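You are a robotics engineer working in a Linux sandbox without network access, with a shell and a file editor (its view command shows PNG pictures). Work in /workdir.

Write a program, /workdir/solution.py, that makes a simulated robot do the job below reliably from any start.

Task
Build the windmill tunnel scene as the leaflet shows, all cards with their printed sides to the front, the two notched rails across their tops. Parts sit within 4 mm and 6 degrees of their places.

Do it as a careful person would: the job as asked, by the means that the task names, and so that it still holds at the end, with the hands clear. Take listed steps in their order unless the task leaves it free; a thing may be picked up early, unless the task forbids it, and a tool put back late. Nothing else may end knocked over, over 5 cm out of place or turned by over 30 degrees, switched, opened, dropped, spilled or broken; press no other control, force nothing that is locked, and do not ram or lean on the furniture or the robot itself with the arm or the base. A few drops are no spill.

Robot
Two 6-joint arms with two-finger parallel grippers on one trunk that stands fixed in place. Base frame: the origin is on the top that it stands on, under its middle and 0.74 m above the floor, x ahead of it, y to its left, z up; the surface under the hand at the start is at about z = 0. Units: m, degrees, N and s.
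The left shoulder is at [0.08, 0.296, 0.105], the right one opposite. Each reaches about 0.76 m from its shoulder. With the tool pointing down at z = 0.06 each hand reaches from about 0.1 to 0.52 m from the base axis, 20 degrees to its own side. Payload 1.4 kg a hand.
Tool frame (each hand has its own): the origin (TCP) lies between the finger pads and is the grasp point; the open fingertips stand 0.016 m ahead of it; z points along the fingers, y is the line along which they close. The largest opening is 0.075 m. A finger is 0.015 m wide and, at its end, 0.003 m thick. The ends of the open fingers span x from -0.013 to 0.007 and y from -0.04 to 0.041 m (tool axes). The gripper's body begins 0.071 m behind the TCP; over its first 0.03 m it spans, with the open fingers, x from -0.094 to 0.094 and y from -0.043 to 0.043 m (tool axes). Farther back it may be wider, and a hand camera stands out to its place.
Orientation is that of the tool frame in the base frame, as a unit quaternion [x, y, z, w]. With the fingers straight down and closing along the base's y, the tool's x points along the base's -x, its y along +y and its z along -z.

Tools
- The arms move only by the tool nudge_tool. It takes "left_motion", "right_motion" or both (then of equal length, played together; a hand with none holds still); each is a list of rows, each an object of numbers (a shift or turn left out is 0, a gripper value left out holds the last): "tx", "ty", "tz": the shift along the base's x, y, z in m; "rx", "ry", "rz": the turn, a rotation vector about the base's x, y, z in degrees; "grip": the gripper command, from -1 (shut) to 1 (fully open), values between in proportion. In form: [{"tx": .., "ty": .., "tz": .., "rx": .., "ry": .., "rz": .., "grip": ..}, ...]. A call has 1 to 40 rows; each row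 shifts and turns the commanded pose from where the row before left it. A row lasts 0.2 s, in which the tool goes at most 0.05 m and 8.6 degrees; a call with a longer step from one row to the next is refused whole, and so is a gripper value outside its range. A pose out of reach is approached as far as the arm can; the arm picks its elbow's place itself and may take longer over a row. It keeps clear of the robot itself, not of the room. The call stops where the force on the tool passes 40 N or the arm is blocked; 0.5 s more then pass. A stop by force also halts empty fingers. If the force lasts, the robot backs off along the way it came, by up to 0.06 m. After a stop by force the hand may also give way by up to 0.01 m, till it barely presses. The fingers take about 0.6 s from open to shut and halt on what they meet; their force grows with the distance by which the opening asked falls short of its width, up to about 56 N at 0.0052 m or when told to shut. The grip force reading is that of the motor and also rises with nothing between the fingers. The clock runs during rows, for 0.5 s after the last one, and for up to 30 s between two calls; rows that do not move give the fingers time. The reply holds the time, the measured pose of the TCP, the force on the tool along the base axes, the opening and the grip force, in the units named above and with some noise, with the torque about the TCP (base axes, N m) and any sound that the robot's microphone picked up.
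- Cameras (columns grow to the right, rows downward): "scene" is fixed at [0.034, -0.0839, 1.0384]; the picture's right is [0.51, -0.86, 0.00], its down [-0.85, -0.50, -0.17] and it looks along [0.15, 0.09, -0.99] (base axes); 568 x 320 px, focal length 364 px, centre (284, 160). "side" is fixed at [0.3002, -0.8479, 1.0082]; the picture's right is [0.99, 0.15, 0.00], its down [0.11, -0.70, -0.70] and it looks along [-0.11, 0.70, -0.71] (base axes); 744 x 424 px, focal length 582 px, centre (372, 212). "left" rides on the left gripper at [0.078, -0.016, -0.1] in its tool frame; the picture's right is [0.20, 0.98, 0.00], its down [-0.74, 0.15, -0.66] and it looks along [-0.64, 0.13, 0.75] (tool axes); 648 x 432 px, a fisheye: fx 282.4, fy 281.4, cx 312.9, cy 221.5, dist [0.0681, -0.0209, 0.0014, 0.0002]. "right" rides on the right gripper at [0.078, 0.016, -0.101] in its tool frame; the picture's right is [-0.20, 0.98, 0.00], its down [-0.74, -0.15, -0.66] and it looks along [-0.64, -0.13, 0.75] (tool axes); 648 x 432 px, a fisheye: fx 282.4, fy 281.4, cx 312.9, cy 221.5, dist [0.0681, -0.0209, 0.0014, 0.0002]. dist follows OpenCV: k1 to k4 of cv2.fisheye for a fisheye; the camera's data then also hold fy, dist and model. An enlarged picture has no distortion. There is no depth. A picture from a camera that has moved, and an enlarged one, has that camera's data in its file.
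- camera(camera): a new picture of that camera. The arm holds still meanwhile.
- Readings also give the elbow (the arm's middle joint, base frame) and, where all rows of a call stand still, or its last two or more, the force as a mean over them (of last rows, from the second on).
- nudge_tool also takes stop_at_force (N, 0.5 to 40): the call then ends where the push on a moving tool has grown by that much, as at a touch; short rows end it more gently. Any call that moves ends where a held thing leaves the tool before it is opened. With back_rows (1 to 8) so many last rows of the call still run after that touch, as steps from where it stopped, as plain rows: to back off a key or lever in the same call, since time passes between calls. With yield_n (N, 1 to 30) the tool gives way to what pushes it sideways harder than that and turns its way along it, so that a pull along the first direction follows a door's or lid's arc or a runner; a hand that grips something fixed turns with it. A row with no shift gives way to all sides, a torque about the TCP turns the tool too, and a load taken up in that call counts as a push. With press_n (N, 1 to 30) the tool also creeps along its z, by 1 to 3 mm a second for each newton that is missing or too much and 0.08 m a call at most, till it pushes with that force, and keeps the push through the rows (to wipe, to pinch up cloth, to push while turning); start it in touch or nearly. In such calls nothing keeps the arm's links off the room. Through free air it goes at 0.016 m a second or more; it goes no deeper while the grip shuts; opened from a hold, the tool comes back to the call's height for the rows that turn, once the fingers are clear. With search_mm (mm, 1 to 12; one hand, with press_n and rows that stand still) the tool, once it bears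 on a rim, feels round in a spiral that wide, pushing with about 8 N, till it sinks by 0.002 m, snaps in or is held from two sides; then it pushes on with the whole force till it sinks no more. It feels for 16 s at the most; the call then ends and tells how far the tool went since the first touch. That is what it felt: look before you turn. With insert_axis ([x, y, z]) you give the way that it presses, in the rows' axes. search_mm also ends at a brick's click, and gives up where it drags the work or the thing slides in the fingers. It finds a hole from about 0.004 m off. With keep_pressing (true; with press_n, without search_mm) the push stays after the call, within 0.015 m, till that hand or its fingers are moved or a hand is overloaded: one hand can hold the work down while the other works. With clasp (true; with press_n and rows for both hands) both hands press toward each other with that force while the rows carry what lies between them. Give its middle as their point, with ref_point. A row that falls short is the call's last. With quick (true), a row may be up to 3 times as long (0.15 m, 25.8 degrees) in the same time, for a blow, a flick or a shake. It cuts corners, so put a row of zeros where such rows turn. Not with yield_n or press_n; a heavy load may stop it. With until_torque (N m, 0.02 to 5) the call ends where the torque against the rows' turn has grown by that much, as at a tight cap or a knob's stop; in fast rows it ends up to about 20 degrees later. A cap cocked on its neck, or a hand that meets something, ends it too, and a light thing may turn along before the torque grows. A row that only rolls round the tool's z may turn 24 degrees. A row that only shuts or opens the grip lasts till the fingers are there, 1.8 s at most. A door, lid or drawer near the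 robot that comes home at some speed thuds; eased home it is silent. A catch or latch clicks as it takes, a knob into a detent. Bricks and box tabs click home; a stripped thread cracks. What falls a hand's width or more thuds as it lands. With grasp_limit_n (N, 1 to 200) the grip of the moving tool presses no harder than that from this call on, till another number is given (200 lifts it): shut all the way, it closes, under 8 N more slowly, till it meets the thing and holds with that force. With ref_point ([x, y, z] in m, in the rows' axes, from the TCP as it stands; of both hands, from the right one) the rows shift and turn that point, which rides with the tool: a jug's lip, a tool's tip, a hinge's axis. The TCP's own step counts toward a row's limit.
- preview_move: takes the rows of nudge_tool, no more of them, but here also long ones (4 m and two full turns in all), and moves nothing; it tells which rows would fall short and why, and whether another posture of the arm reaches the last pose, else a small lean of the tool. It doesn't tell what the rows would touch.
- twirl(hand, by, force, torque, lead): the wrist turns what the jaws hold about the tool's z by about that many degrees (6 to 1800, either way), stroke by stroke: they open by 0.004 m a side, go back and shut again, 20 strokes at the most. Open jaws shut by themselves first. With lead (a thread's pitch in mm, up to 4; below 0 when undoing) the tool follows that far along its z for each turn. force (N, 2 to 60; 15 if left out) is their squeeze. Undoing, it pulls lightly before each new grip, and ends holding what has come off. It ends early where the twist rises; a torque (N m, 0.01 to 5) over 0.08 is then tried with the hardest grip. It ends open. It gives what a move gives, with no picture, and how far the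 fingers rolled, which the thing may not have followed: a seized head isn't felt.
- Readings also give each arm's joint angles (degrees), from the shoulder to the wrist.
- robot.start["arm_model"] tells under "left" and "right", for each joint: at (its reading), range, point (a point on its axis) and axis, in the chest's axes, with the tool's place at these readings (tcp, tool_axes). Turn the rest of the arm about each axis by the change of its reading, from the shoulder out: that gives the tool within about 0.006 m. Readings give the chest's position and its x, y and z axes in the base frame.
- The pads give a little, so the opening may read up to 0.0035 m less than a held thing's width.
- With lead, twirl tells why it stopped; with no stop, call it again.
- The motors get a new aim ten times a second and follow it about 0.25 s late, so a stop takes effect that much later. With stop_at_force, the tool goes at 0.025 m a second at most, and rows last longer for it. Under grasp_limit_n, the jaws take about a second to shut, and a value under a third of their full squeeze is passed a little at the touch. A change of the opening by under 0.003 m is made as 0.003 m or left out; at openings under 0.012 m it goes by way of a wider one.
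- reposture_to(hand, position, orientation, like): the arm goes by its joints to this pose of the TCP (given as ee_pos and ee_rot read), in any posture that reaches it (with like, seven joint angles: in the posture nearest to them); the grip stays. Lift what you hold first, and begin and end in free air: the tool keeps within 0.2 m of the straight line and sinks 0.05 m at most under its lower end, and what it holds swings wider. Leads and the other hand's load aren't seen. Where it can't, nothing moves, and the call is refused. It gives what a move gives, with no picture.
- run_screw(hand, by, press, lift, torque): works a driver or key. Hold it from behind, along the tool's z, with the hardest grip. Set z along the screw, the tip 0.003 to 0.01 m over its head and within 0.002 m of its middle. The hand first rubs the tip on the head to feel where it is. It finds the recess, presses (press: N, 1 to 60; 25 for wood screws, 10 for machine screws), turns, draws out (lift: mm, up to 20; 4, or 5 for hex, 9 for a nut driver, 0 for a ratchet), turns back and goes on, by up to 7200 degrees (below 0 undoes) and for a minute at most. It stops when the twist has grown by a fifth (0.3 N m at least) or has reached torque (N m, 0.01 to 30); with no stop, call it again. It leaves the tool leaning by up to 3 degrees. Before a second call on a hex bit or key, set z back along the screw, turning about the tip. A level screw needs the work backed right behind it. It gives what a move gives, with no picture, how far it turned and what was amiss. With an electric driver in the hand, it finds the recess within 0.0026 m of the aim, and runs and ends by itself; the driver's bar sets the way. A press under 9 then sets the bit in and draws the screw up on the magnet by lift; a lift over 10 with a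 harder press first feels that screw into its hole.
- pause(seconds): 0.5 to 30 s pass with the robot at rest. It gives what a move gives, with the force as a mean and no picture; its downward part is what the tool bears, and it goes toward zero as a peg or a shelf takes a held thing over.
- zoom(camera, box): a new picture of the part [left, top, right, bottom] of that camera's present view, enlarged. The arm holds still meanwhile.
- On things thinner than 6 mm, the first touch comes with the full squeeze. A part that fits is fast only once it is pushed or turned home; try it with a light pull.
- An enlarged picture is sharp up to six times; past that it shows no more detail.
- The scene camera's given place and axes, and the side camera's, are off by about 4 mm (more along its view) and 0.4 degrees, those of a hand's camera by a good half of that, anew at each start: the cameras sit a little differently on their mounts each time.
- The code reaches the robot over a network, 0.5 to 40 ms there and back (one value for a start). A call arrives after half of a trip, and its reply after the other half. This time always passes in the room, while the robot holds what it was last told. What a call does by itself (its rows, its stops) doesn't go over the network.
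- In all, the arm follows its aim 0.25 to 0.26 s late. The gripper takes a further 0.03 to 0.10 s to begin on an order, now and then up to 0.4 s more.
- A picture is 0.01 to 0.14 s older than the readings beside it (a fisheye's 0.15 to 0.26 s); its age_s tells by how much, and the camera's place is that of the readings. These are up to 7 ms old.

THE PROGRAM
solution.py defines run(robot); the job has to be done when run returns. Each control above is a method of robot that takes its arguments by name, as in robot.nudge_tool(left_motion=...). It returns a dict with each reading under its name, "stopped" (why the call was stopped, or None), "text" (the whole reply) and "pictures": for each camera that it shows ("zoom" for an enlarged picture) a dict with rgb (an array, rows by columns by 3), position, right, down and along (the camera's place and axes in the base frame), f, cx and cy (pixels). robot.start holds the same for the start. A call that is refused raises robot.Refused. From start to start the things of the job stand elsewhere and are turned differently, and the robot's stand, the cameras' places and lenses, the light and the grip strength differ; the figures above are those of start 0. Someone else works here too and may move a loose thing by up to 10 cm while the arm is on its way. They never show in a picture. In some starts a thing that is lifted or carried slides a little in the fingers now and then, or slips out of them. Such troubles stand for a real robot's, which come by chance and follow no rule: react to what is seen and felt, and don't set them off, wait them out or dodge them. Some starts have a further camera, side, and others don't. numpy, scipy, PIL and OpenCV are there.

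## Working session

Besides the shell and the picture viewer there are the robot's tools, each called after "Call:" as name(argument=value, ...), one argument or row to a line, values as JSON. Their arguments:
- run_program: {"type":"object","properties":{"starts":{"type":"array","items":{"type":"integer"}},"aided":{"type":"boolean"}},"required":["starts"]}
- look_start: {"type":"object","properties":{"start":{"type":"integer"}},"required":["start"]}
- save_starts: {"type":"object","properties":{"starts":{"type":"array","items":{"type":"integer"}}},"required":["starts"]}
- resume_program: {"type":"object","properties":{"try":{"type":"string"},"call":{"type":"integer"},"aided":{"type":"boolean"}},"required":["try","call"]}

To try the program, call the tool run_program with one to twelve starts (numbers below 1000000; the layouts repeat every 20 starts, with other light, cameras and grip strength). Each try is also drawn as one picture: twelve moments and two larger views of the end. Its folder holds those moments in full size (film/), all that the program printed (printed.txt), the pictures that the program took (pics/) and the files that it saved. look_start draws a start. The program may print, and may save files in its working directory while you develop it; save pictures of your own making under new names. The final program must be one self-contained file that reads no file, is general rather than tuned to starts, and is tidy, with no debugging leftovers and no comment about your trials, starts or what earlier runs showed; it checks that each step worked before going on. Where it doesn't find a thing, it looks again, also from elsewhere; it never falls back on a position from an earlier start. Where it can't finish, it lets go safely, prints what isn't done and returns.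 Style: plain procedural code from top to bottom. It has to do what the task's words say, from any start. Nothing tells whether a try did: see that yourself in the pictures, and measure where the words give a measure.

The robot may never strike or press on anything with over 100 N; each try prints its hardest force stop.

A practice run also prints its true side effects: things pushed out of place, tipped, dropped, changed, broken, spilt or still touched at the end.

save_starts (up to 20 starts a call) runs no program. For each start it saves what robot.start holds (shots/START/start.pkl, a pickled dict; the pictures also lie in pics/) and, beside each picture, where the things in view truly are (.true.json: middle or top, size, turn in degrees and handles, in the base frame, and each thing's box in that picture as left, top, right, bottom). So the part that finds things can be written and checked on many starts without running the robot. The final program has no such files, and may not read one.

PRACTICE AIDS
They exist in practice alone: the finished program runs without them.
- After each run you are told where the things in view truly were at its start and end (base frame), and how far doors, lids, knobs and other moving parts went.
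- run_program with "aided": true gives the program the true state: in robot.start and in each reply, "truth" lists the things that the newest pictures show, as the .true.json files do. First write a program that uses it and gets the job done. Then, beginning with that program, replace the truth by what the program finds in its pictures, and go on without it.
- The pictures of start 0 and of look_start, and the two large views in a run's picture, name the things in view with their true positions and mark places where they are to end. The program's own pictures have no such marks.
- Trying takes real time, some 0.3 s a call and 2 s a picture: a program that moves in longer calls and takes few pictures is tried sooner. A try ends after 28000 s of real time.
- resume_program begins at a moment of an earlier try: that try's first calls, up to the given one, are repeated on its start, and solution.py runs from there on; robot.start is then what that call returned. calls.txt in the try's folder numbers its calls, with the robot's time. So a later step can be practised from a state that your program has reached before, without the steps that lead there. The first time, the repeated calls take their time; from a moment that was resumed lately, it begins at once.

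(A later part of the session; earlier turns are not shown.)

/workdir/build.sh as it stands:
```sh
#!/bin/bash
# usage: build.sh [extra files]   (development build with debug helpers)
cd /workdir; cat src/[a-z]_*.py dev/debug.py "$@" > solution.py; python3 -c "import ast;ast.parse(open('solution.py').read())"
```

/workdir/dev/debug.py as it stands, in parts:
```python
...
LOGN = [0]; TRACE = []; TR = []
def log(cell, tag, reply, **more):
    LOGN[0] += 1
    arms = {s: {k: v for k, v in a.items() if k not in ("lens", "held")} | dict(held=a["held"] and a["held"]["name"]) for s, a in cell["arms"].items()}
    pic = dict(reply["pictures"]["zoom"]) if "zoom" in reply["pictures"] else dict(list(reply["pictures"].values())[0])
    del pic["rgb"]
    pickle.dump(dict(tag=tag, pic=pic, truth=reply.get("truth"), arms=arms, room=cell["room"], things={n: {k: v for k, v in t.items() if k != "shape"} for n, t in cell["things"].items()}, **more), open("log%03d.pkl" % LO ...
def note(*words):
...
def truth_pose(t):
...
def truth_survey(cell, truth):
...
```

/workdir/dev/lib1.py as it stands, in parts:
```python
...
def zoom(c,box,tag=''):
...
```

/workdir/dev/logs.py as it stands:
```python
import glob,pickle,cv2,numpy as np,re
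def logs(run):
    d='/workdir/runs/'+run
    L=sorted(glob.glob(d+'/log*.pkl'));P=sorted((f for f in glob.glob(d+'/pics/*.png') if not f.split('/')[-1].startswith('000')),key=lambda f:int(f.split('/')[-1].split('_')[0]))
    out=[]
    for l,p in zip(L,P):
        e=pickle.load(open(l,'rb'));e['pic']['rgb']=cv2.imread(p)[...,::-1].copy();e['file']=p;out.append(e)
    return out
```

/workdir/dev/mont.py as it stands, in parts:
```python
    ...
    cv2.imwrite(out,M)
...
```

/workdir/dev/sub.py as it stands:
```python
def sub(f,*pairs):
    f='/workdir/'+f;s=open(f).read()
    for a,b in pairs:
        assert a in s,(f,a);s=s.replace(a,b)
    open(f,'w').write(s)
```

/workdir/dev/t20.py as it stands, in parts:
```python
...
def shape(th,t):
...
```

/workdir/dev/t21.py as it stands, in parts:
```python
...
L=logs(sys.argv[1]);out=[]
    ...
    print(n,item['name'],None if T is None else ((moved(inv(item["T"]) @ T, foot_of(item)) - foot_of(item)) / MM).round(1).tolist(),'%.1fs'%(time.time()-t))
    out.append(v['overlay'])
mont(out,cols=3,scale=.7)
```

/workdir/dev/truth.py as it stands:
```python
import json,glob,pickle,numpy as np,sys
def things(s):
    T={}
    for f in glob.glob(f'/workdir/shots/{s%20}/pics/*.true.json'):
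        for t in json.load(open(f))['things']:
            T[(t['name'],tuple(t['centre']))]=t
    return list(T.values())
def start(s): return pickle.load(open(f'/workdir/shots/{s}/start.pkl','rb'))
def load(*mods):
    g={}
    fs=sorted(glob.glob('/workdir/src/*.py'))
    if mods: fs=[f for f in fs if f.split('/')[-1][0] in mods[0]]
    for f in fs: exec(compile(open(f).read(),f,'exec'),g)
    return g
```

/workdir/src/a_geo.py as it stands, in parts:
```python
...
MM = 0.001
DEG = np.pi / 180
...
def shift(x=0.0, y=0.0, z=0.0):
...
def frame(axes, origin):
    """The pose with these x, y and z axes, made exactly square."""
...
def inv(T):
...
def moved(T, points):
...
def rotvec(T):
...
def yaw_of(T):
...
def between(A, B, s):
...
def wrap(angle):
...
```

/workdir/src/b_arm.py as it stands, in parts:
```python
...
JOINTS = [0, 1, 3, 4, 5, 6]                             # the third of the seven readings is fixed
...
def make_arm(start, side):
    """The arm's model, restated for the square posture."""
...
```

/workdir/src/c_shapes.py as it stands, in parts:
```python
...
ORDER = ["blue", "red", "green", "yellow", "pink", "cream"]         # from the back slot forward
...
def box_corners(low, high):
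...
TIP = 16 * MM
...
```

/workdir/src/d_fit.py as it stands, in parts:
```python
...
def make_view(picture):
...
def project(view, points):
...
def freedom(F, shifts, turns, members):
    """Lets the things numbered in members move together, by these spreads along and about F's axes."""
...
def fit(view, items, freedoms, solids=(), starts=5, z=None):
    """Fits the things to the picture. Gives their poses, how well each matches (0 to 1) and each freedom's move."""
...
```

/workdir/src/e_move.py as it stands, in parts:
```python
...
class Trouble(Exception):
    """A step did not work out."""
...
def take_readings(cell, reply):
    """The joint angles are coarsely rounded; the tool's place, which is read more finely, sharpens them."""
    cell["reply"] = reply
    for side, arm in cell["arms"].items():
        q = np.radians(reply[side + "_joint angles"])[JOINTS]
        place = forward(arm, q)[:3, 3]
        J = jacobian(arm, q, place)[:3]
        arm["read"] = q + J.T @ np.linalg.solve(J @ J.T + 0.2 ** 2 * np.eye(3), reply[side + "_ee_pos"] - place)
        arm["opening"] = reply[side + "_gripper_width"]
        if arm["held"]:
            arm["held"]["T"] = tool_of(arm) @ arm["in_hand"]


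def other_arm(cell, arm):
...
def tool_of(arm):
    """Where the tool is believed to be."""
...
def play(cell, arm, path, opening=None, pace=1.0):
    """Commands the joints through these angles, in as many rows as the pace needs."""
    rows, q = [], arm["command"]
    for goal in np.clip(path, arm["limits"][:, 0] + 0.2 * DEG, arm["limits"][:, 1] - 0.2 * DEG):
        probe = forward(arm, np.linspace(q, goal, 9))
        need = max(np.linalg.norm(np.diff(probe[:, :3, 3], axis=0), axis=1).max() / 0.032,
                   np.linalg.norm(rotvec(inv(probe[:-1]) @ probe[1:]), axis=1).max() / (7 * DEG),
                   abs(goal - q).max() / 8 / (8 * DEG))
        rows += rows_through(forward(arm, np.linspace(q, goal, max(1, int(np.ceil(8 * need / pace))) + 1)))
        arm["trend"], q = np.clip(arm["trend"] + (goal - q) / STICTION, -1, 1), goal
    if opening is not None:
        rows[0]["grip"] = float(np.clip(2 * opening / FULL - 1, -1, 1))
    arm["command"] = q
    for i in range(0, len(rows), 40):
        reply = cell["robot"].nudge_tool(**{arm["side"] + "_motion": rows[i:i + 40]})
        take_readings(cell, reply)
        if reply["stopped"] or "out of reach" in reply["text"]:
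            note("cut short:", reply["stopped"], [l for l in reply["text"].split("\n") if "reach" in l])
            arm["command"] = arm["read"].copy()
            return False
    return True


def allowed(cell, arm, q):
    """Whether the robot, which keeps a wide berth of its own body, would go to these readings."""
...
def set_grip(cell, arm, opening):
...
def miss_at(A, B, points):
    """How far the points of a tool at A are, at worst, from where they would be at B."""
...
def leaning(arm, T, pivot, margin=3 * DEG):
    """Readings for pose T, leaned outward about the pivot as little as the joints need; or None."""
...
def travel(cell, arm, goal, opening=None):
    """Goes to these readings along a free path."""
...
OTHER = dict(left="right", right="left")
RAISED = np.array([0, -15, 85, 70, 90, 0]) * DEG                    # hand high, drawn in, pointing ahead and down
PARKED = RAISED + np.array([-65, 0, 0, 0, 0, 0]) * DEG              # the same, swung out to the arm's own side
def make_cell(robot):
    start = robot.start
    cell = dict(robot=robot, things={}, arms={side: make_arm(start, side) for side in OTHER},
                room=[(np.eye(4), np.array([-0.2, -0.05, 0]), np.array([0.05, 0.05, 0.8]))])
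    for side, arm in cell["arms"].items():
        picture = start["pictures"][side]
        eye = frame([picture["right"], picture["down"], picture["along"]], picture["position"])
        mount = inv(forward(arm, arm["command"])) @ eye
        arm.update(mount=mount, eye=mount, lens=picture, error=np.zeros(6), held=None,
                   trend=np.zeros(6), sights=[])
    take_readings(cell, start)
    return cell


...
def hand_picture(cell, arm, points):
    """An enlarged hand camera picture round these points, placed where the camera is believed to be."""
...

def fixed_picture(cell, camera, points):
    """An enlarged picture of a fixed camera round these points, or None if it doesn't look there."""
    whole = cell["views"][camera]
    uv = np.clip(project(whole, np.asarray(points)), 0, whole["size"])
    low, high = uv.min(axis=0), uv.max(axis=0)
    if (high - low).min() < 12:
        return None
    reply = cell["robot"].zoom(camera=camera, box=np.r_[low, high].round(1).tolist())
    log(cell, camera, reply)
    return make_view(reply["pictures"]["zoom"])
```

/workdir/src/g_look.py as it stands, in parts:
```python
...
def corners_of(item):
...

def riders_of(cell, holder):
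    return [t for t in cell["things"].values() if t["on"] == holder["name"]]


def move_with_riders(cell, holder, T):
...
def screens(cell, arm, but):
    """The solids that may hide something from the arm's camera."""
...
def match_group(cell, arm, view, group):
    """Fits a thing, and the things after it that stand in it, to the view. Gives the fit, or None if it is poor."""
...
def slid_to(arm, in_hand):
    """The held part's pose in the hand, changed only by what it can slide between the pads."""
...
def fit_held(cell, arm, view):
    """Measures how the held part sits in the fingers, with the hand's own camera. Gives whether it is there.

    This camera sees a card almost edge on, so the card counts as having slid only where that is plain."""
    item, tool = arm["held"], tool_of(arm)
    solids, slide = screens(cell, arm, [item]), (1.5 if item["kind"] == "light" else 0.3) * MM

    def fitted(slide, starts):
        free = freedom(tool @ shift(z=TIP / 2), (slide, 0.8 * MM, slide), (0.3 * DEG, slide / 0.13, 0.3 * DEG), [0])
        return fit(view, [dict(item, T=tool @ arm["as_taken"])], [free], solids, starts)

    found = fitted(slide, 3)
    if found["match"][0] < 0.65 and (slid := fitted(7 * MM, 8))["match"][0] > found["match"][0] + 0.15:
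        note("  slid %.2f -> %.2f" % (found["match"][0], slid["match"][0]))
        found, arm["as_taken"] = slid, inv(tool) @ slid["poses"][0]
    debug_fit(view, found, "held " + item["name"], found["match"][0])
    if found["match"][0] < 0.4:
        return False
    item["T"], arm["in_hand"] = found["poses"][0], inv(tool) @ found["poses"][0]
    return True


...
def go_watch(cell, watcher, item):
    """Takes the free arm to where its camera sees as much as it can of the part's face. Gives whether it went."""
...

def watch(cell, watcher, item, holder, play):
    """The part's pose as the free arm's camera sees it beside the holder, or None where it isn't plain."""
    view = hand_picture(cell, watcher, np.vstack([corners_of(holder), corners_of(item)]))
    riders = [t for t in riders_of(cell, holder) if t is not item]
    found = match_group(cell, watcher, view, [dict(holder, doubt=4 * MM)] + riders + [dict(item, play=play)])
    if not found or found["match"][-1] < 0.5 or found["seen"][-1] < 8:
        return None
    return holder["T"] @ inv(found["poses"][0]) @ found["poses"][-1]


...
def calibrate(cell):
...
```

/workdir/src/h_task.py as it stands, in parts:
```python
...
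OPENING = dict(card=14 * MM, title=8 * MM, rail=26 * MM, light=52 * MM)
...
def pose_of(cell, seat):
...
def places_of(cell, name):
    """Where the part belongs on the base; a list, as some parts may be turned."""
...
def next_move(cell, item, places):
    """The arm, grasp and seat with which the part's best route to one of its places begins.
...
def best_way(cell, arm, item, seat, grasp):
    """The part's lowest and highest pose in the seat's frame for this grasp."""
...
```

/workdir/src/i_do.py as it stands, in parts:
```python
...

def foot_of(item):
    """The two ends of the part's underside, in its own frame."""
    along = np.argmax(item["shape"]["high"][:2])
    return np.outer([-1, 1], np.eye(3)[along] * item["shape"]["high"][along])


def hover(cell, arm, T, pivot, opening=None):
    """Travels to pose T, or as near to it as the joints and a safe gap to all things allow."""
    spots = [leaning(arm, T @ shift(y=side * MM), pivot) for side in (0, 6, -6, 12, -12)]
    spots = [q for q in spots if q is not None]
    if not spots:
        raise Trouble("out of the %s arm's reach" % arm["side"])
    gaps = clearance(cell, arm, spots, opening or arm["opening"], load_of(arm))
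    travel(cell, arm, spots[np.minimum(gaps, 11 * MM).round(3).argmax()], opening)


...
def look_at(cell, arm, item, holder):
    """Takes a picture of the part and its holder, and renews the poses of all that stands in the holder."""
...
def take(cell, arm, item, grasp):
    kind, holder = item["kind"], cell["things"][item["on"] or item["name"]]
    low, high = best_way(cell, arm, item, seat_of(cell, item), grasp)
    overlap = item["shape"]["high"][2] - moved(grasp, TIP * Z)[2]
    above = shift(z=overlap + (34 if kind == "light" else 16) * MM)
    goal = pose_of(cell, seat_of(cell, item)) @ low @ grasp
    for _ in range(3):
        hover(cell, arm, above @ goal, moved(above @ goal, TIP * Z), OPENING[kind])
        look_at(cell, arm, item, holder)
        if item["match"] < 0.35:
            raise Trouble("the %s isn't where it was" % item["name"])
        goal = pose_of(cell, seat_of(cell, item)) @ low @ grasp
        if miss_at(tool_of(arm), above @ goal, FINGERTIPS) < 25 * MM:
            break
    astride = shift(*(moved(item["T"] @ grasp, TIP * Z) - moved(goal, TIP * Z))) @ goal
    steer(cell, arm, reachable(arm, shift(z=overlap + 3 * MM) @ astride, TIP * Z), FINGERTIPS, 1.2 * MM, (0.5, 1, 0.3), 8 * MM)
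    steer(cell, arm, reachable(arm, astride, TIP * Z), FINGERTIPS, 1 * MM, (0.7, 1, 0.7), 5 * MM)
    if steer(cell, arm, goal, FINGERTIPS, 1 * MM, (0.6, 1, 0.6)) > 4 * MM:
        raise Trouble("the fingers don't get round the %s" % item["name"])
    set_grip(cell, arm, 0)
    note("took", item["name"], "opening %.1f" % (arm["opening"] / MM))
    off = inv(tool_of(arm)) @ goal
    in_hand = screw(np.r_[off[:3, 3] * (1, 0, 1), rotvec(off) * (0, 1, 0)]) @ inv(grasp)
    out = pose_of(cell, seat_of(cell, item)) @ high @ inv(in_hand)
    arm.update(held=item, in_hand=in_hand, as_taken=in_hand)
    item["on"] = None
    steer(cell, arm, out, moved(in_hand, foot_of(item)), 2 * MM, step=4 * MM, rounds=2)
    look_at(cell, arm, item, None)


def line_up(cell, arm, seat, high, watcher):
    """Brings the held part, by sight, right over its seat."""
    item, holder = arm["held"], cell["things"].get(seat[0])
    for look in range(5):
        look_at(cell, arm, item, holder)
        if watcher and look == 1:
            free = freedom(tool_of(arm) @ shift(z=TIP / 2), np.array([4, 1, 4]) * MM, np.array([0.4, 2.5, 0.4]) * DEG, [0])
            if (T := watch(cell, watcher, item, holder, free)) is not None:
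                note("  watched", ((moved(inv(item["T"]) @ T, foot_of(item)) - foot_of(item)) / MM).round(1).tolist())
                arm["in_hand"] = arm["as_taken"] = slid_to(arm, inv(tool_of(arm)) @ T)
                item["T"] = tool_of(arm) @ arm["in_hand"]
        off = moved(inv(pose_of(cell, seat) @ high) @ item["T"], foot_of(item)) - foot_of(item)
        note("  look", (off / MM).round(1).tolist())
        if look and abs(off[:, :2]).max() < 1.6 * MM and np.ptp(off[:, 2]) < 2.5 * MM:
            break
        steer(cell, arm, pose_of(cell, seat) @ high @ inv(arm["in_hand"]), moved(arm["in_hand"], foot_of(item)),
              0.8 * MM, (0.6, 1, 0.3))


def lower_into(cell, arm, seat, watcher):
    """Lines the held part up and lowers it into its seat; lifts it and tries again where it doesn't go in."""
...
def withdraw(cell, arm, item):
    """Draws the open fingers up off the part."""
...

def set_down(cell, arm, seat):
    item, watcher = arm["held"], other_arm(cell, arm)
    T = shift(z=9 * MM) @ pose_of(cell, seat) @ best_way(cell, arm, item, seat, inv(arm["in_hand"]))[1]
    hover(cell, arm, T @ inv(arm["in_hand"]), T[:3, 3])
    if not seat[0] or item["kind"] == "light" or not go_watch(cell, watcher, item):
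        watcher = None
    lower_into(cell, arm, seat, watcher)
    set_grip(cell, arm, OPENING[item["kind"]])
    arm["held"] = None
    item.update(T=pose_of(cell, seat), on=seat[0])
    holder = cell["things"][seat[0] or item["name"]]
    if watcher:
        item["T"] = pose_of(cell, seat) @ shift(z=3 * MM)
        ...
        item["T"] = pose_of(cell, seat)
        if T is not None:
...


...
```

View /workdir/dev/m.png

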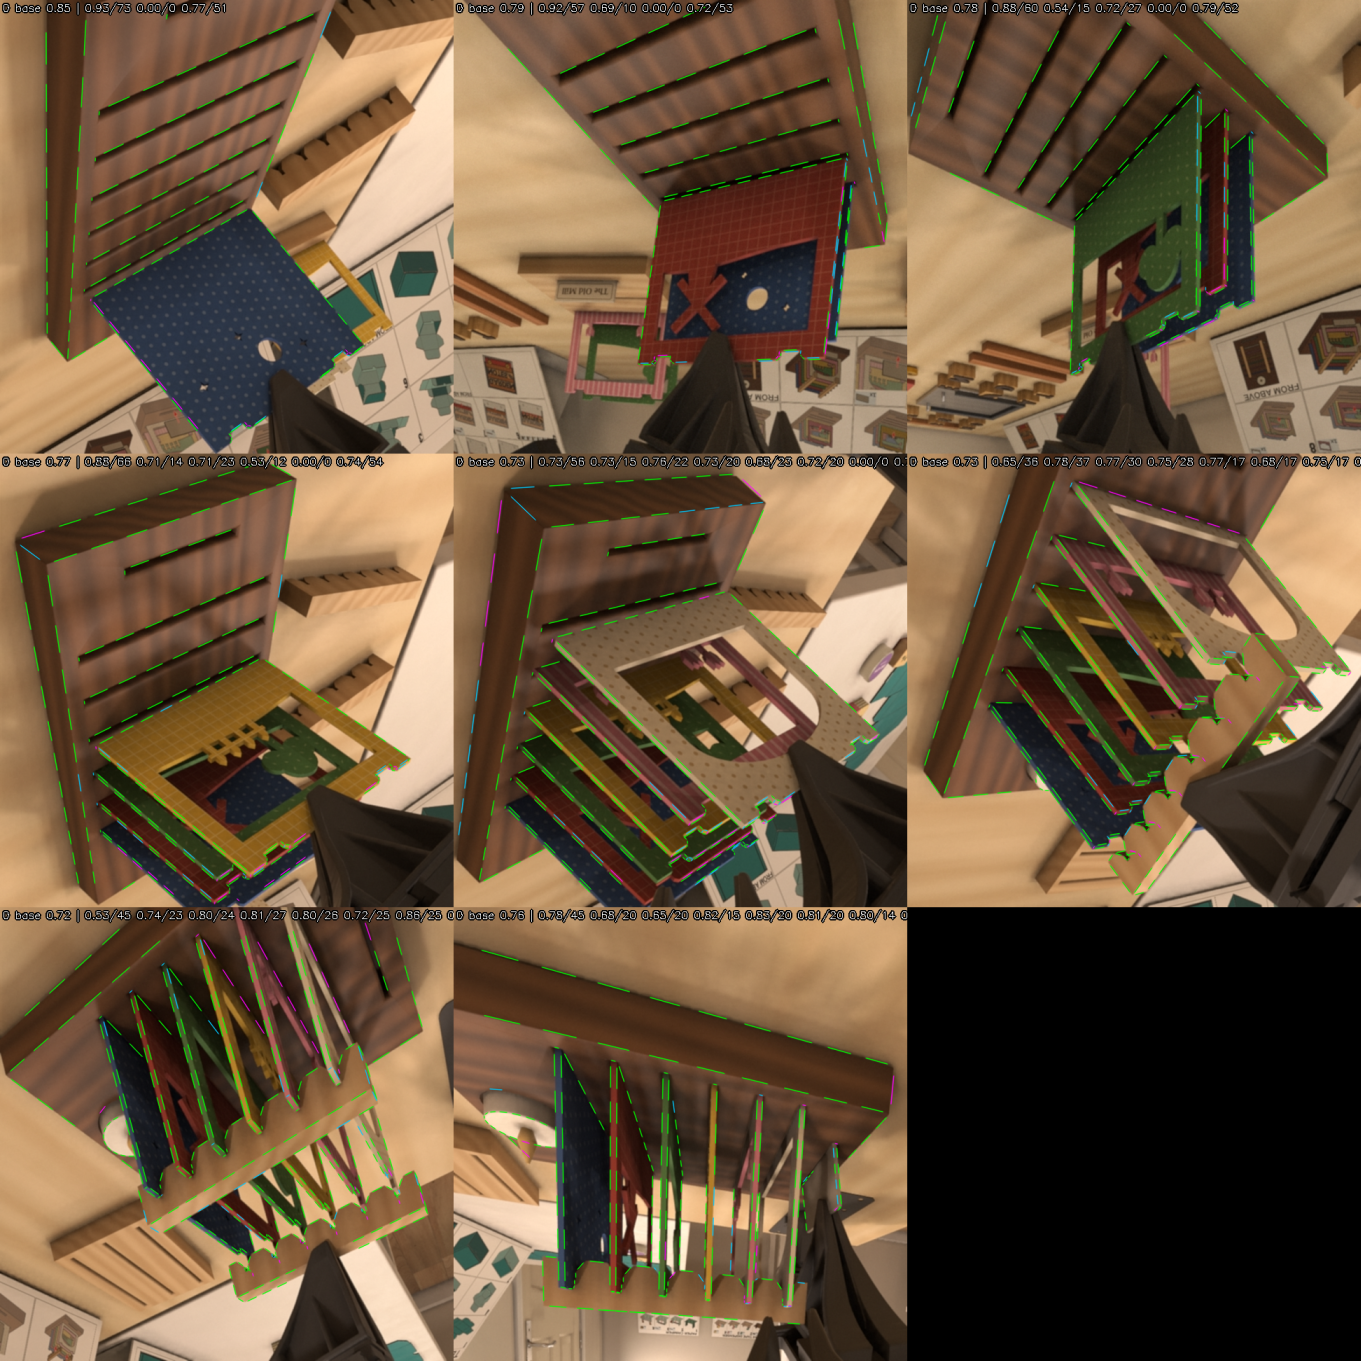

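```bash
cd /workdir/dev && cat >> state.py <<'EOF'
def true_in_base(e,item):
    """true centre of the part in the base's frame (mm), and the estimate's own centre"""
    tb=[t for t in e['truth'] if t['name'].startswith('slotted')]
    key={'rail':'notched','light':'battery','title':'white title'}.get(item['kind'],item['name'])
    tr=[t for t in e['truth'] if t['name'].startswith(key)]
    if not tb or not tr: return None
    t=min(tr,key=lambda t:np.linalg.norm(t['centre']-item['T'][:3,3]))
    return moved(inv(truth_pose(tb[0])),t['centre'])/MM
def est_in_base(B,T,item): return moved(inv(B)@T,[0,0,(0.035 if item['kind']=='light' else item['shape']['high'][2])/2])/MM
EOF
python3 - <<'EOF'
s=open('t21.py').read()
s=s.replace("    out.append(","    B=cell['things']['base']['T'];tr=true_in_base(L[n-1],item);print('   own-true',est_in_base(B,item['T'],item)-tr,'watch-true',est_in_base(B,T,item)-tr)\n    out.append(")
open('t21.py','w').write(s)
EOF
python3 t21.py 015_start3 23 31 38 45 58 65 73 81
```

```text
23 blue [[0.5, -0.1, 0.3], [0.7, -0.1, -0.0]] 0.4s
   own-true [0.1 0.6 0.1] watch-true [0.6 0.7 0.3]
31 red [[-0.3, 1.2, -0.8], [-1.0, 1.2, 0.8]] 0.5s
   own-true [0.7 0.4 0.6] watch-true [0.2 0.9 0.6]
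38 green [[-0.7, 2.0, 0.3], [-1.1, 1.9, 2.1]] 0.6s
   own-true [ 0.3  0.  -0.4] watch-true [-0.5  1.2  0.7]
45 yellow [[0.1, -0.5, 1.2], [-0.5, -0.5, -0.2]] 0.6s
   own-true [-0.   0.2  0.3] watch-true [-0.1  0.4  0.8]
58 cream [[0.3, -1.2, 1.4], [0.4, -1.2, 1.0]] 0.8s
   own-true [-0.5  0.8 -0.1] watch-true [-0.3 -0.2  1.1]
65 rail 1 [[3.6, 0.1, -0.8], [3.6, 0.1, -1.7]] 0.9s
   own-true [3.6 0.  2.4] watch-true [-0.2 -0.1  1.2]
  slid 0.43 -> 0.62
73 rail 2 [[0.7, 0.0, -2.4], [0.6, -0.3, -0.0]] 1.0s
   own-true [ 0.1 -0.7  3.1] watch-true [-0.3 -0.6  1.9]
81 title [[0.0, 1.3, -5.0], [-0.1, 1.3, -3.7]] 1.0s
   own-true [-1.3  2.8  4.3] watch-true [-0.6  3.7  0. ]
```

```bash
cd /workdir && for f in runs/008_start17/pics/*.png; do python3 -c "
import cv2,json,sys
f='$f';j=json.load(open(f.replace('.png','.json')));print(f.split('/')[-1],cv2.imread(f).shape,{k:j[k] for k in j if k in('f','cx','cy','fx')})"; done; cat runs/008_start17/calls.txt | cut -c1-200 | head -20; ls runs/015_start3/pics | head -12
```

```text
000_left.png (432, 648, 3) {'f': 282.4, 'cx': 312.9, 'cy': 221.5}
000_right.png (432, 648, 3) {'f': 282.4, 'cx': 312.9, 'cy': 221.5}
000_scene.png (320, 568, 3) {'f': 405.6, 'cx': 284.0, 'cy': 160.0}
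000_side.png (424, 744, 3) {'f': 582.5, 'cx': 372.0, 'cy': 212.0}
004_scene.png (320, 568, 3) {'f': 405.6, 'cx': 284.0, 'cy': 160.0}
005_zoom.png (320, 568, 3) {'f': 470.6, 'cx': 287.5, 'cy': 134.4}
006_zoom.png (424, 744, 3) {'f': 1059.9, 'cx': 437.5, 'cy': 83.9}
007_zoom.png (320, 568, 3) {'f': 1049.2, 'cx': 68.4, 'cy': 71.7}
008_zoom.png (320, 568, 3) {'f': 1078.0, 'cx': 257.2, 'cy': 211.8}
009_zoom.png (320, 568, 3) {'f': 1106.5, 'cx': 426.8, 'cy': 336.4}
010_zoom.png (320, 568, 3) {'f': 999.2, 'cx': 469.4, 'cy': 159.1}
017_zoom.png (648, 648, 3) {'f': 342.6, 'cx': 244.3, 'cy': 537.1}
024_zoom.png (648, 648, 3) {'f': 347.1, 'cx': 237.6, 'cy': 540.2}
031_zoom.png (648, 648, 3) {'f': 505.7, 'cx': 474.6, 'cy': 464.2}
038_zoom.png (648, 648, 3) {'f': 500.9, 'cx': 475.8, 'cy': 470.0}
045_zoom.png (648, 648, 3) {'f': 357.6, 'cx': 299.9, 'cy': 506.0}
052_zoom.png (648, 648, 3) {'f': 402.6, 'cx': 173.9, 'cy': 501.7}
059_zoom.png (648, 648, 3) {'f': 645.8, 'cx': 190.3, 'cy': 419.8}
066_zoom.png (648, 648, 3) {'f': 530.5, 'cx': 155.3, 'cy': 543.1}
073_zoom.png (648, 648, 3) {'f': 411.3, 'cx': 390.5, 'cy': 499.8}
082_zoom.png (648, 648, 3) {'f': 453.4, 'cx': 430.5, 'cy': 567.6}
089_zoom.png (648, 648, 3) {'f': 454.8, 'cx': 431.8, 'cy': 568.9}
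096_zoom.png (648, 648, 3) {'f': 412.3, 'cx': 391.4, 'cy': 527.8}
103_zoom.png (648, 648, 3) {'f': 412.0, 'cx': 391.2, 'cy': 524.5}
110_zoom.png (648, 648, 3) {'f': 470.1, 'cx': 446.4, 'cy': 486.4}
116_zoom.png (648, 648, 3) {'f': 512.3, 'cx': 486.4, 'cy': 558.7}
123_zoom.png (648, 648, 3) {'f': 383.4, 'cx': 184.3, 'cy': 571.9}
126_zoom.png (648, 648, 3) {'f': 307.4, 'cx': 291.8, 'cy': 482.7}
133_zoom.png (648, 648, 3) {'f': 472.6, 'cx': 377.0, 'cy': 581.6}
1 4.4 s nudge_tool
2 8.7 s nudge_tool
3 8.7 s camera
4 8.8 s zoom
5 8.8 s zoom
6 8.8 s zoom
7 8.8 s zoom
8 8.8 s zoom
9 8.8 s zoom
10 14.4 s nudge_tool
11 15.1 s nudge_tool
12 15.8 s nudge_tool
13 16.5 s nudge_tool
14 17.4 s nudge_tool
15 17.4 s zoom
16 18.1 s nudge_tool
17 19.3 s nudge_tool
18 20.2 s nudge_tool
19 20.9 s nudge_tool
20 21.6 s nudge_tool
000_left.json
000_left.png
000_right.json
000_right.png
000_scene.json
000_scene.png
000_side.json
000_side.png
004_scene.json
004_scene.png
006_zoom.json
006_zoom.png
```

```bash
cd /workdir/dev && python3 - <<'EOF'
from state import *
L=logs('015_start3')
print([(i+1,round(e['arms']['left']['opening']*1000,1),round(e['arms']['right']['opening']*1000,1)) for i,e in enumerate(L)][:34])
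EOF
sed -n 100,130p ../runs/015_start3/calls.txt; cat ../runs/015_start3/trace.txt | grep press | cut -c1-260
```

```text
[(1, 74.9, 74.9), (2, 0.0, 74.9), (3, 0.0, 74.9), (4, 0.0, 74.9), (5, 0.0, 74.9), (6, 0.0, 74.9), (7, 0.0, 74.9), (8, 0.0, 0.0), (9, 0.0, 0.0), (10, 0.0, 0.0), (11, 0.0, 0.0), (12, 0.0, 0.0), (13, 0.0, 0.0), (14, 52.2, 0.0), (15, 35.8, 0.0), (16, 35.8, 0.0), (17, 35.8, 0.0), (18, 51.8, 0.0), (19, 14.1, 0.0), (20, 1.6, 0.0), (21, 1.6, 0.0), (22, 1.6, 0.0), (23, 1.6, 0.0), (24, 1.6, 0.0), (25, 13.4, 0.0), (26, 13.4, 0.0), (27, 13.4, 14.1), (28, 13.4, 1.9), (29, 13.4, 1.9), (30, 13.4, 1.9), (31, 13.4, 1.9), (32, 13.4, 13.8), (33, 13.4, 13.8), (34, 13.4, 13.8)]
100 140.3 s nudge_tool
101 141.0 s nudge_tool
102 141.0 s zoom
103 146.2 s nudge_tool
104 152.1 s nudge_tool
105 152.1 s zoom
106 153.2 s nudge_tool
107 153.9 s nudge_tool
108 154.7 s nudge_tool
109 155.4 s nudge_tool
110 156.1 s nudge_tool
111 156.8 s nudge_tool
112 157.5 s nudge_tool
113 158.3 s nudge_tool
114 159.0 s nudge_tool
115 159.7 s nudge_tool
116 160.4 s nudge_tool
117 160.4 s zoom
118 160.8 s zoom
119 161.9 s nudge_tool
120 162.6 s nudge_tool
121 162.6 s zoom
122 163.8 s nudge_tool
123 164.5 s nudge_tool
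124 165.2 s nudge_tool
125 165.9 s nudge_tool
126 166.7 s nudge_tool
127 167.4 s nudge_tool
128 168.1 s nudge_tool
129 168.8 s nudge_tool
130 169.5 s nudge_tool
[17] press 0.012589447709313544 | 0.8,-0.3,-16.2 0.0,0.3,-14.1 -0.3,0.9,-10.7 -0.2,-0.6,-7.9 -0.2,-0.4,-7.0 -0.8,-0.3,-4.0 0.0,-0.0,-2.8 -0.2,-0.0,-2.8 -0.2,-0.1,-2.7 -0.1,0.1,-2.6 -0.1,0.1,-2.4 -0.2,0.1,-2.3
[24] press 0.011219413486131775 | -0.8,-0.0,-21.8 -0.3,-0.2,-18.4 -1.7,0.8,-16.1 -1.5,-0.3,-13.8 -1.4,-0.3,-10.3 -0.3,0.2,-7.2 -0.0,0.1,-5.1 -0.0,0.8,-3.7 -0.3,0.6,-3.4 -0.5,-0.2,-2.8 -0.5,0.1,-2.7 -0.5,0.1,-2.5 -0.6,0.1,-2.3
[31] press 0.011582622861827358 | -7.2,0.6,-20.0 -6.5,-0.0,-18.1 -5.1,-0.7,-16.3 -6.1,-0.6,-16.0 -5.4,-0.8,-14.1 -2.8,0.1,-10.2 -3.9,0.1,-8.7 -0.8,-0.1,-4.0 -0.7,0.1,-3.2 -1.1,-0.0,-1.8 -1.0,0.6,-1.3 -0.0,-0.4,-0.8 -0.7,0.0,-0.8 -0.4,-0.6,-0.7 -1.1,0.6,-0.6 -0
[38] press 0.010149281417114105 | -6.3,-1.1,-19.5 -7.6,-0.3,-18.4 -6.8,0.1,-16.6 -5.9,-0.6,-14.3 -2.2,-0.1,-9.6 -2.2,0.2,-6.2 -1.9,-0.3,-6.0 -1.3,-0.4,-4.3 -0.5,-0.5,-1.8 -0.4,0.4,-1.4 -0.1,-0.3,-1.1 -0.2,-0.0,-1.0 -0.1,-0.0,-0.9 -0.2,-0.0,-0.9 -0.3,0.0,-0.7 0
[46] press 0.01254719520289846 | -1.0,0.8,-23.3 -2.1,-0.7,-20.9 -1.6,-0.3,-19.0 -1.6,0.7,-15.7 -1.5,0.8,-14.7 -1.4,0.7,-12.9 -0.8,0.5,-9.5 -0.5,0.6,-7.2 -0.9,-0.0,-4.4 -0.6,0.2,-3.6 -0.7,0.6,-3.5 -0.6,0.6,-3.5 -0.8,0.3,-3.2 -0.8,0.3,-2.7 -1.0,0.1,-2.6
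[52] press 0.011418241154841816 | -5.5,0.6,-21.6 -5.3,-0.1,-20.4 -5.4,-0.1,-17.5 -4.5,-0.1,-15.2 -4.8,-0.0,-14.3 -4.0,-0.4,-13.8 -4.2,-0.2,-13.5 -1.9,-0.3,-10.4 -0.6,0.6,-4.8 0.1,-0.2,-2.9 -0.1,-0.5,-1.5 -0.8,0.3,-1.6 -0.2,-0.4,-1.3 -0.7,0.2,-1.1 -0.7,0.2,-1.2
[58] press 0.013280375091211027 | -3.5,0.1,-24.3 -1.8,0.5,-21.9 -1.8,0.5,-19.3 -2.4,-0.1,-17.2 -1.4,-0.4,-14.7 -1.3,-0.2,-12.3 -0.9,0.4,-9.3 -0.3,0.5,-6.4 -0.3,-0.4,-3.5 0.1,0.5,-2.8 -0.3,0.2,-3.0 -0.3,0.0,-2.7 -0.2,0.2,-2.7 -0.6,0.0,-2.3 -0.7,0.3,-2.3
[66] press 0.011703166239544295 | 7.2,1.1,-21.5 5.8,1.4,-21.1 4.1,1.0,-18.9 4.6,-0.2,-16.8 3.8,-0.3,-14.5 3.2,0.8,-13.3 1.6,-0.3,-8.4 2.0,0.0,-6.6 1.1,-0.1,-4.0 1.6,-0.3,-3.8 1.5,-0.0,-3.8 2.0,0.2,-3.6 2.2,0.5,-3.6 2.7,0.4,-3.0
[74] press 0.01184907518355113 | -2.7,0.4,-20.7 -4.6,-0.5,-19.5 -3.2,0.4,-17.5 -2.4,0.4,-14.4 -2.7,0.0,-13.2 -1.3,0.2,-9.9 -2.0,-0.6,-8.0 -1.8,-0.4,-5.7 -0.6,0.2,-3.5 -0.4,0.0,-2.3 -0.9,0.0,-2.0 -0.5,-0.3,-2.0 -2.3,-0.5,-1.4 -2.7,-0.0,-1.2 -1.4,-1.1,-1.5
[82] press 0.005975322636218843 | -3.0,3.2,-10.1 -4.0,2.8,-8.4 -3.4,1.4,-7.2 -1.3,1.0,-4.5 -0.4,0.8,-1.7 -0.5,0.5,-1.4 -0.3,0.8,-1.1 -0.2,0.4,-0.5 -0.2,0.6,-0.4 0.0,0.5,-0.0
```

```bash
cd /workdir/dev && cat > /tmp/p3.py <<'EOF'
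from sub import sub
s=open('/workdir/src/e_move.py').read()
i=s.index('def fixed_picture')
s=s[:i]+'''def scene_picture(cell, points, scale=3):
    """The scene camera's view round these points, pieced together from enlarged pictures."""
    whole = cell["scene"]
    outline = np.clip(project(whole, np.asarray(points)), 0, whole["size"])
    low, size, hull = outline.min(axis=0), np.ptp(outline, axis=0), cv2.convexHull(np.float32(outline))
    centre, tile = (whole["centre"] + 0.5 - low) * scale, whole["size"] / scale
    rgb = np.full((*np.int32(size * scale)[::-1], 3), 128, np.uint8)
    xs, ys = [np.linspace(0, max(s - t, 0), int(np.ceil(s / (t - 2)))) for s, t in zip(size, tile)]
    for corner in [np.minimum(low + (x, y), whole["size"] - tile) for x in xs for y in ys]:
        if cv2.intersectConvexConvex(hull, np.float32(corner + tile * [[0, 0], [1, 0], [1, 1], [0, 1]]))[0] > 0:
            reply = cell["robot"].zoom(camera="scene", box=np.r_[corner, corner + tile].tolist())
            part = reply["pictures"]["zoom"]
            k = scale * whole["f"] / part["f"]
            M = np.c_[k * np.eye(2), centre - 0.5 - k * (np.array([part["cx"], part["cy"]]) - 0.5)]
            cv2.warpAffine(part["rgb"], M, rgb.shape[1::-1], rgb, cv2.INTER_CUBIC, cv2.BORDER_TRANSPARENT)
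    picture = dict(part, rgb=rgb, f=scale * whole["f"], cx=centre[0], cy=centre[1])
    log(cell, "scene", dict(reply, pictures=dict(zoom=picture)))
    return make_view(picture)
'''
open('/workdir/src/e_move.py','w').write(s)
sub('src/e_move.py',
('''        if arm["held"]:
            arm["held"]["T"] = tool_of(arm) @ arm["in_hand"]

''','''        if item := arm["held"]:
            item["T"] = tool_of(arm) @ arm["in_hand"]
            if arm["opening"] < 0.3 * thickness_of(item):
                arm["held"], item["fallen"] = None, True
                raise Trouble("the %s has slipped out of the hand" % item["name"])


def thickness_of(item):
    return 2 * item["shape"]["high"][:2].min()

'''),
('''        reply = cell["robot"].nudge_tool(**{arm["side"] + "_motion": rows[i:i + 40]})
        take_readings(cell, reply)
        if reply["stopped"] or "out of reach" in reply["text"]:
            note("cut short:", reply["stopped"], [l for l in reply["text"].split("\\n") if "reach" in l])
            arm["command"] = arm["read"].copy()
            return False
''','''        reply = cell["robot"].nudge_tool(**{arm["side"] + "_motion": rows[i:i + 40]})
        cut_short = reply["stopped"] or "out of reach" in reply["text"]
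        if cut_short:
            note("cut short:", reply["stopped"], [l for l in reply["text"].split("\\n") if "reach" in l or "sound" in l or "hear" in l])
            arm["command"] = np.radians(reply[arm["side"] + "_joint angles"])[JOINTS]
        take_readings(cell, reply)
        if cut_short:
            return False
'''),
('''cell = dict(robot=robot, things={}, arms={side: make_arm(start, side) for side in OTHER},
''','''cell = dict(robot=robot, things={}, arms={side: make_arm(start, side) for side in OTHER},
                scene=make_view(start["pictures"]["scene"]),
'''))
sub('src/g_look.py',
('''    item, tool = arm["held"], tool_of(arm)
    solids, slide = screens(cell, arm, [item]), (1.5 if item["kind"] == "light" else 0.3) * MM

    def fitted(slide, starts):
        free = freedom(tool @ shift(z=TIP / 2), (slide, 0.8 * MM, slide), (0.3 * DEG, slide / 0.13, 0.3 * DEG), [0])
        return fit(view, [dict(item, T=tool @ arm["as_taken"])], [free], solids, starts)

    found = fitted(slide, 3)
    if found["match"][0] < 0.65 and (slid := fitted(7 * MM, 8))["match"][0] > found["match"][0] + 0.15:
        note("  slid %.2f -> %.2f" % (found["match"][0], slid["match"][0]))
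        found, arm["as_taken"] = slid, inv(tool) @ slid["poses"][0]
''','''    item, tool = arm["held"], tool_of(arm)
    solids = screens(cell, arm, [item])

    def fitted(slide, starts):
        free = freedom(tool @ shift(z=TIP / 2), (slide, 0.8 * MM, slide), (0.3 * DEG, slide / 0.13, 0.3 * DEG), [0])
        return fit(view, [dict(item, T=tool @ arm["as_taken"])], [free], solids, starts)

    found = fitted((1.5 if item["kind"] == "light" else 0.3) * MM, 3)
    if found["match"][0] < 0.7 and (near := fitted(1.2 * MM, 4))["match"][0] > found["match"][0] + 0.1:
        found = near
    if found["match"][0] < 0.55 and (slid := fitted(7 * MM, 8))["match"][0] > found["match"][0] + 0.15:
        note("  slid %.2f -> %.2f" % (found["match"][0], slid["match"][0]))
        found, arm["as_taken"] = slid, inv(tool) @ slid["poses"][0]
'''),
('''def watch(cell, watcher, item, holder, play):
    """The part's pose as the free arm's camera sees it beside the holder, or None where it isn't plain."""
    view = hand_picture(cell, watcher, np.vstack([corners_of(holder), corners_of(item)]))
    riders = [t for t in riders_of(cell, holder) if t is not item]
    found = match_group(cell, watcher, view, [dict(holder, doubt=4 * MM)] + riders + [dict(item, play=play)])
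    if not found or found["match"][-1] < 0.5 or found["seen"][-1] < 8:
        return None
    return holder["T"] @ inv(found["poses"][0]) @ found["poses"][-1]
''','''def watch(cell, watcher, item, holder, plays):
    """The part's pose as the free arm's camera sees it beside the holder, or None where it isn't plain.

    The plays, from narrow to wide, are how far the part may be from where it is believed to be."""
    view = hand_picture(cell, watcher, np.vstack([corners_of(holder), corners_of(item)]))
    group = [dict(holder, doubt=4 * MM)] + [t for t in riders_of(cell, holder) if t is not item]
    T, needed = None, 0.5
    for play in plays:
        found = match_group(cell, watcher, view, group + [dict(item, play=play)])
        if found and found["match"][-1] > needed and found["seen"][-1] > 6:
            T, needed = holder["T"] @ inv(found["poses"][0]) @ found["poses"][-1], found["match"][-1] + 0.1
        if needed > 0.8:
            break
    return T


def watch_held(cell, arm, holder):
    """Renews the held part's place between the pads from what the other arm's camera sees."""
    item, pads = arm["held"], inv(arm["in_hand"]) @ shift(z=TIP / 2)
    T = watch(cell, other_arm(cell, arm), item, holder,
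              [(pads, (slide, 0.5, slide, 0.25, 0.7 * slide, 0.25)) for slide in (1.5, 7)])
    if T is not None:
        note("  watched", ((moved(inv(item["T"]) @ T, foot_of(item)) - foot_of(item)) / MM).round(1).tolist())
        trust = np.clip(miss_at(T, item["T"], foot_of(item)) / (3 * MM), 0.5, 1)
        arm["in_hand"] = arm["as_taken"] = slid_to(arm, inv(tool_of(arm)) @ between(item["T"], T, trust))
        item["T"] = tool_of(arm) @ arm["in_hand"]
'''),
('''def riders_of(cell, holder):''','''def foot_of(item):
    """The two ends of the part's underside, in its own frame."""
    along = np.argmax(item["shape"]["high"][:2])
    return np.outer([-1, 1], np.eye(3)[along] * item["shape"]["high"][along])


def riders_of(cell, holder):'''))
s=open('/workdir/src/i_do.py').read()
s=s[:s.index('def foot_of')]+s[s.index('def hover'):s.index('def set_down')]+'''def height_over(cell, watcher, item, seat, about):
    """How far the part stands above its seat, as the free arm's camera sees it; None where it isn't plain."""
    T = watch(cell, watcher, item, cell["things"][seat[0]], [(np.eye(4), about)])
    if T is not None:
        note("  over", ((moved(inv(pose_of(cell, seat)) @ T, foot_of(item)) - foot_of(item)) / MM).round(1).tolist(), rotvec(inv(pose_of(cell, seat)) @ T) / DEG)
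        return moved(inv(pose_of(cell, seat)) @ T, foot_of(item))[:, 2].max()


def set_down(cell, arm, seat):
    item, watcher = arm["held"], other_arm(cell, arm)
    T = shift(z=9 * MM) @ pose_of(cell, seat) @ best_way(cell, arm, item, seat, inv(arm["in_hand"]))[1]
    hover(cell, arm, T @ inv(arm["in_hand"]), T[:3, 3])
    if not seat[0] or item["kind"] == "light" or not go_watch(cell, watcher, item):
        watcher = None
    lower_into(cell, arm, seat, watcher)
    arm["held"] = None
    set_grip(cell, arm, OPENING[item["kind"]])
    item.update(T=pose_of(cell, seat) @ shift(z=3 * MM), on=seat[0])
    if watcher:
        height_over(cell, watcher, item, seat, (0.7, 1.2, 6, 2, 3, 0.5))
    item["T"] = pose_of(cell, seat)
    withdraw(cell, arm, item)
    look_at(cell, arm, item, cell["things"][seat[0] or item["name"]])
    note("  set", item["name"], "match %.2f" % item["match"], (inv(pose_of(cell, seat)) @ item["T"])[:3, 3] / MM, rotvec(inv(pose_of(cell, seat)) @ item["T"]) / DEG)


def park(cell):
    for arm in sorted(cell["arms"].values(), key=lambda arm: arm["held"] is not None):
        if abs(arm["read"] - PARKED).max() > 5 * DEG:
            travel(cell, arm, PARKED)


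def bring(cell, name):
    """Takes the part to its place. After a setback, it looks at the whole table anew and goes on from there."""
    item, going = cell["things"][name], None
    for _ in range(8):
        try:
            if not going or not going[0]["held"]:
                park(cell)
                going = next_move(cell, item, places_of(cell, name))
                take(cell, going[0], item, going[1])
            set_down(cell, going[0], going[2])
            if going[3]:
                return
        except Trouble as trouble:
            print("Setback:", trouble)
            note("SETBACK", trouble)
            park(cell)
            survey(cell)
    raise Trouble("the %s couldn't be brought to its place" % name)
'''
open('/workdir/src/i_do.py','w').write(s)
sub('src/i_do.py',
('''            free = freedom(tool_of(arm) @ shift(z=TIP / 2), np.array([4, 1, 4]) * MM, np.array([0.4, 2.5, 0.4]) * DEG, [0])
            if (T := watch(cell, watcher, item, holder, free)) is not None:
                note("  watched", ((moved(inv(item["T"]) @ T, foot_of(item)) - foot_of(item)) / MM).round(1).tolist())
                arm["in_hand"] = arm["as_taken"] = slid_to(arm, inv(tool_of(arm)) @ T)
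                item["T"] = tool_of(arm) @ arm["in_hand"]
''','''            watch_held(cell, arm, holder)
'''),
('''    off = inv(tool_of(arm)) @ goal
''','''    if not -4 * MM < arm["opening"] - thickness_of(item) < 1.5 * MM or arm["opening"] < 0.5 * MM:
        set_grip(cell, arm, OPENING[kind])
        withdraw(cell, arm, item)
        raise Trouble("the fingers have missed the %s" % item["name"])
    off = inv(tool_of(arm)) @ goal
'''))
sub('dev/debug.py',
('''    del pic["rgb"]
''','''    if tag == "scene": cv2.imwrite("scene%03d.png" % LOGN[0], pic["rgb"][..., ::-1])
    else: pic["rgb"] = cv2.imencode(".jpg", np.ascontiguousarray(pic["rgb"]), [1, 97])[1]
    if tag == "scene": del pic["rgb"]
'''))
EOF
PYTHONPATH=. python3 /tmp/p3.py && cat > logs.py <<'EOF'
import glob,pickle,cv2,numpy as np,re
def logs(run):
    d='/workdir/runs/'+run
    L=sorted(glob.glob(d+'/log*.pkl'));P=sorted((f for f in glob.glob(d+'/pics/*.png') if not f.split('/')[-1].startswith('000')),key=lambda f:int(f.split('/')[-1].split('_')[0]))
    out=[]
    for i,l in enumerate(L):
        e=pickle.load(open(l,'rb'))
        if e['tag']=='scene': e['pic']['rgb']=cv2.imread(l.replace('/log','/scene').replace('.pkl','.png'))[...,::-1].copy()
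        elif 'rgb' in e['pic']: e['pic']['rgb']=cv2.imdecode(e['pic']['rgb'],1)
        else: e['pic']['rgb']=cv2.imread(P[i])[...,::-1].copy()
        out.append(e)
    return out
EOF
cat > aided.py <<'EOF'

def survey(cell):
    scene_picture(cell, box_corners((0.02, -0.33, 0), (0.56, 0.44, 0.05)))
    r = cell["robot"].camera(camera="scene"); log(cell, "whole", r)
    if not cell["things"]:
        return truth_survey(cell, r["truth"])
    T = cell["things"]
    for name, t in T.items():
        if t["on"] or any(a["held"] is t for a in cell["arms"].values()): continue
        key = dict(base="slotted", rail="notched", light="battery").get(t["kind"])
        if key:
            tr = min([u for u in r["truth"] if u["name"].startswith(key)], key=lambda u: np.linalg.norm(u["centre"] - t["T"][:3, 3]) + 9 * any(o is not t and o["kind"] == t["kind"] and np.linalg.norm(o["T"][:2, 3] - u["centre"][:2]) < 0.012 for o in T.values()))
            P = truth_pose(tr)
        elif t["kind"] == "rack":
            R = [u for u in r["truth"] if u["name"] == "card rack" and (u["size"][1] < 0.12) == (name == "rack 1")]
            if not R: continue
            P = truth_pose(R[0])
        else:
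            note("FALLEN", [u for u in r["truth"] if name in u["name"]]); raise Trouble("fallen " + name)
        if np.linalg.norm(P[:2, 3] - t["T"][:2, 3]) > 0.012 or t.get("fallen"):
            note("MOVED", name, (P[:3, 3] - t["T"][:3, 3]) / MM, wrap(yaw_of(P) - yaw_of(t["T"])) / DEG, tr["tilt"] if key else "")
            move_with_riders(cell, t, P); t["doubt"] = 6 * MM

def run(robot):
    cell = make_cell(robot)
    for arm in cell["arms"].values():
        T = tool_of(arm)
        up = [leaning(arm, shift(z=s) @ T, moved(T, TIP * Z) + s * Z) for s in (0.02, 0.04, 0.06)]
        play(cell, arm, up + [np.r_[up[-1][0], RAISED[1:]], PARKED])
    survey(cell)
    try:
        calibrate(cell)
        for name in STEPS:
            bring(cell, name)
        park(cell)
    except Trouble as t:
        note("TROUBLE", t); print("TROUBLE", t)
    scene_picture(cell, box_corners((0.02, -0.33, 0), (0.56, 0.44, 0.05)))
    r = robot.camera(camera="scene"); log(cell, "whole", r)
STEPS = ["light"] + ORDER + ["rail 1", "rail 2", "title"]
EOF
cd .. && ./build.sh dev/aided.py
```

```text
(no output)
```

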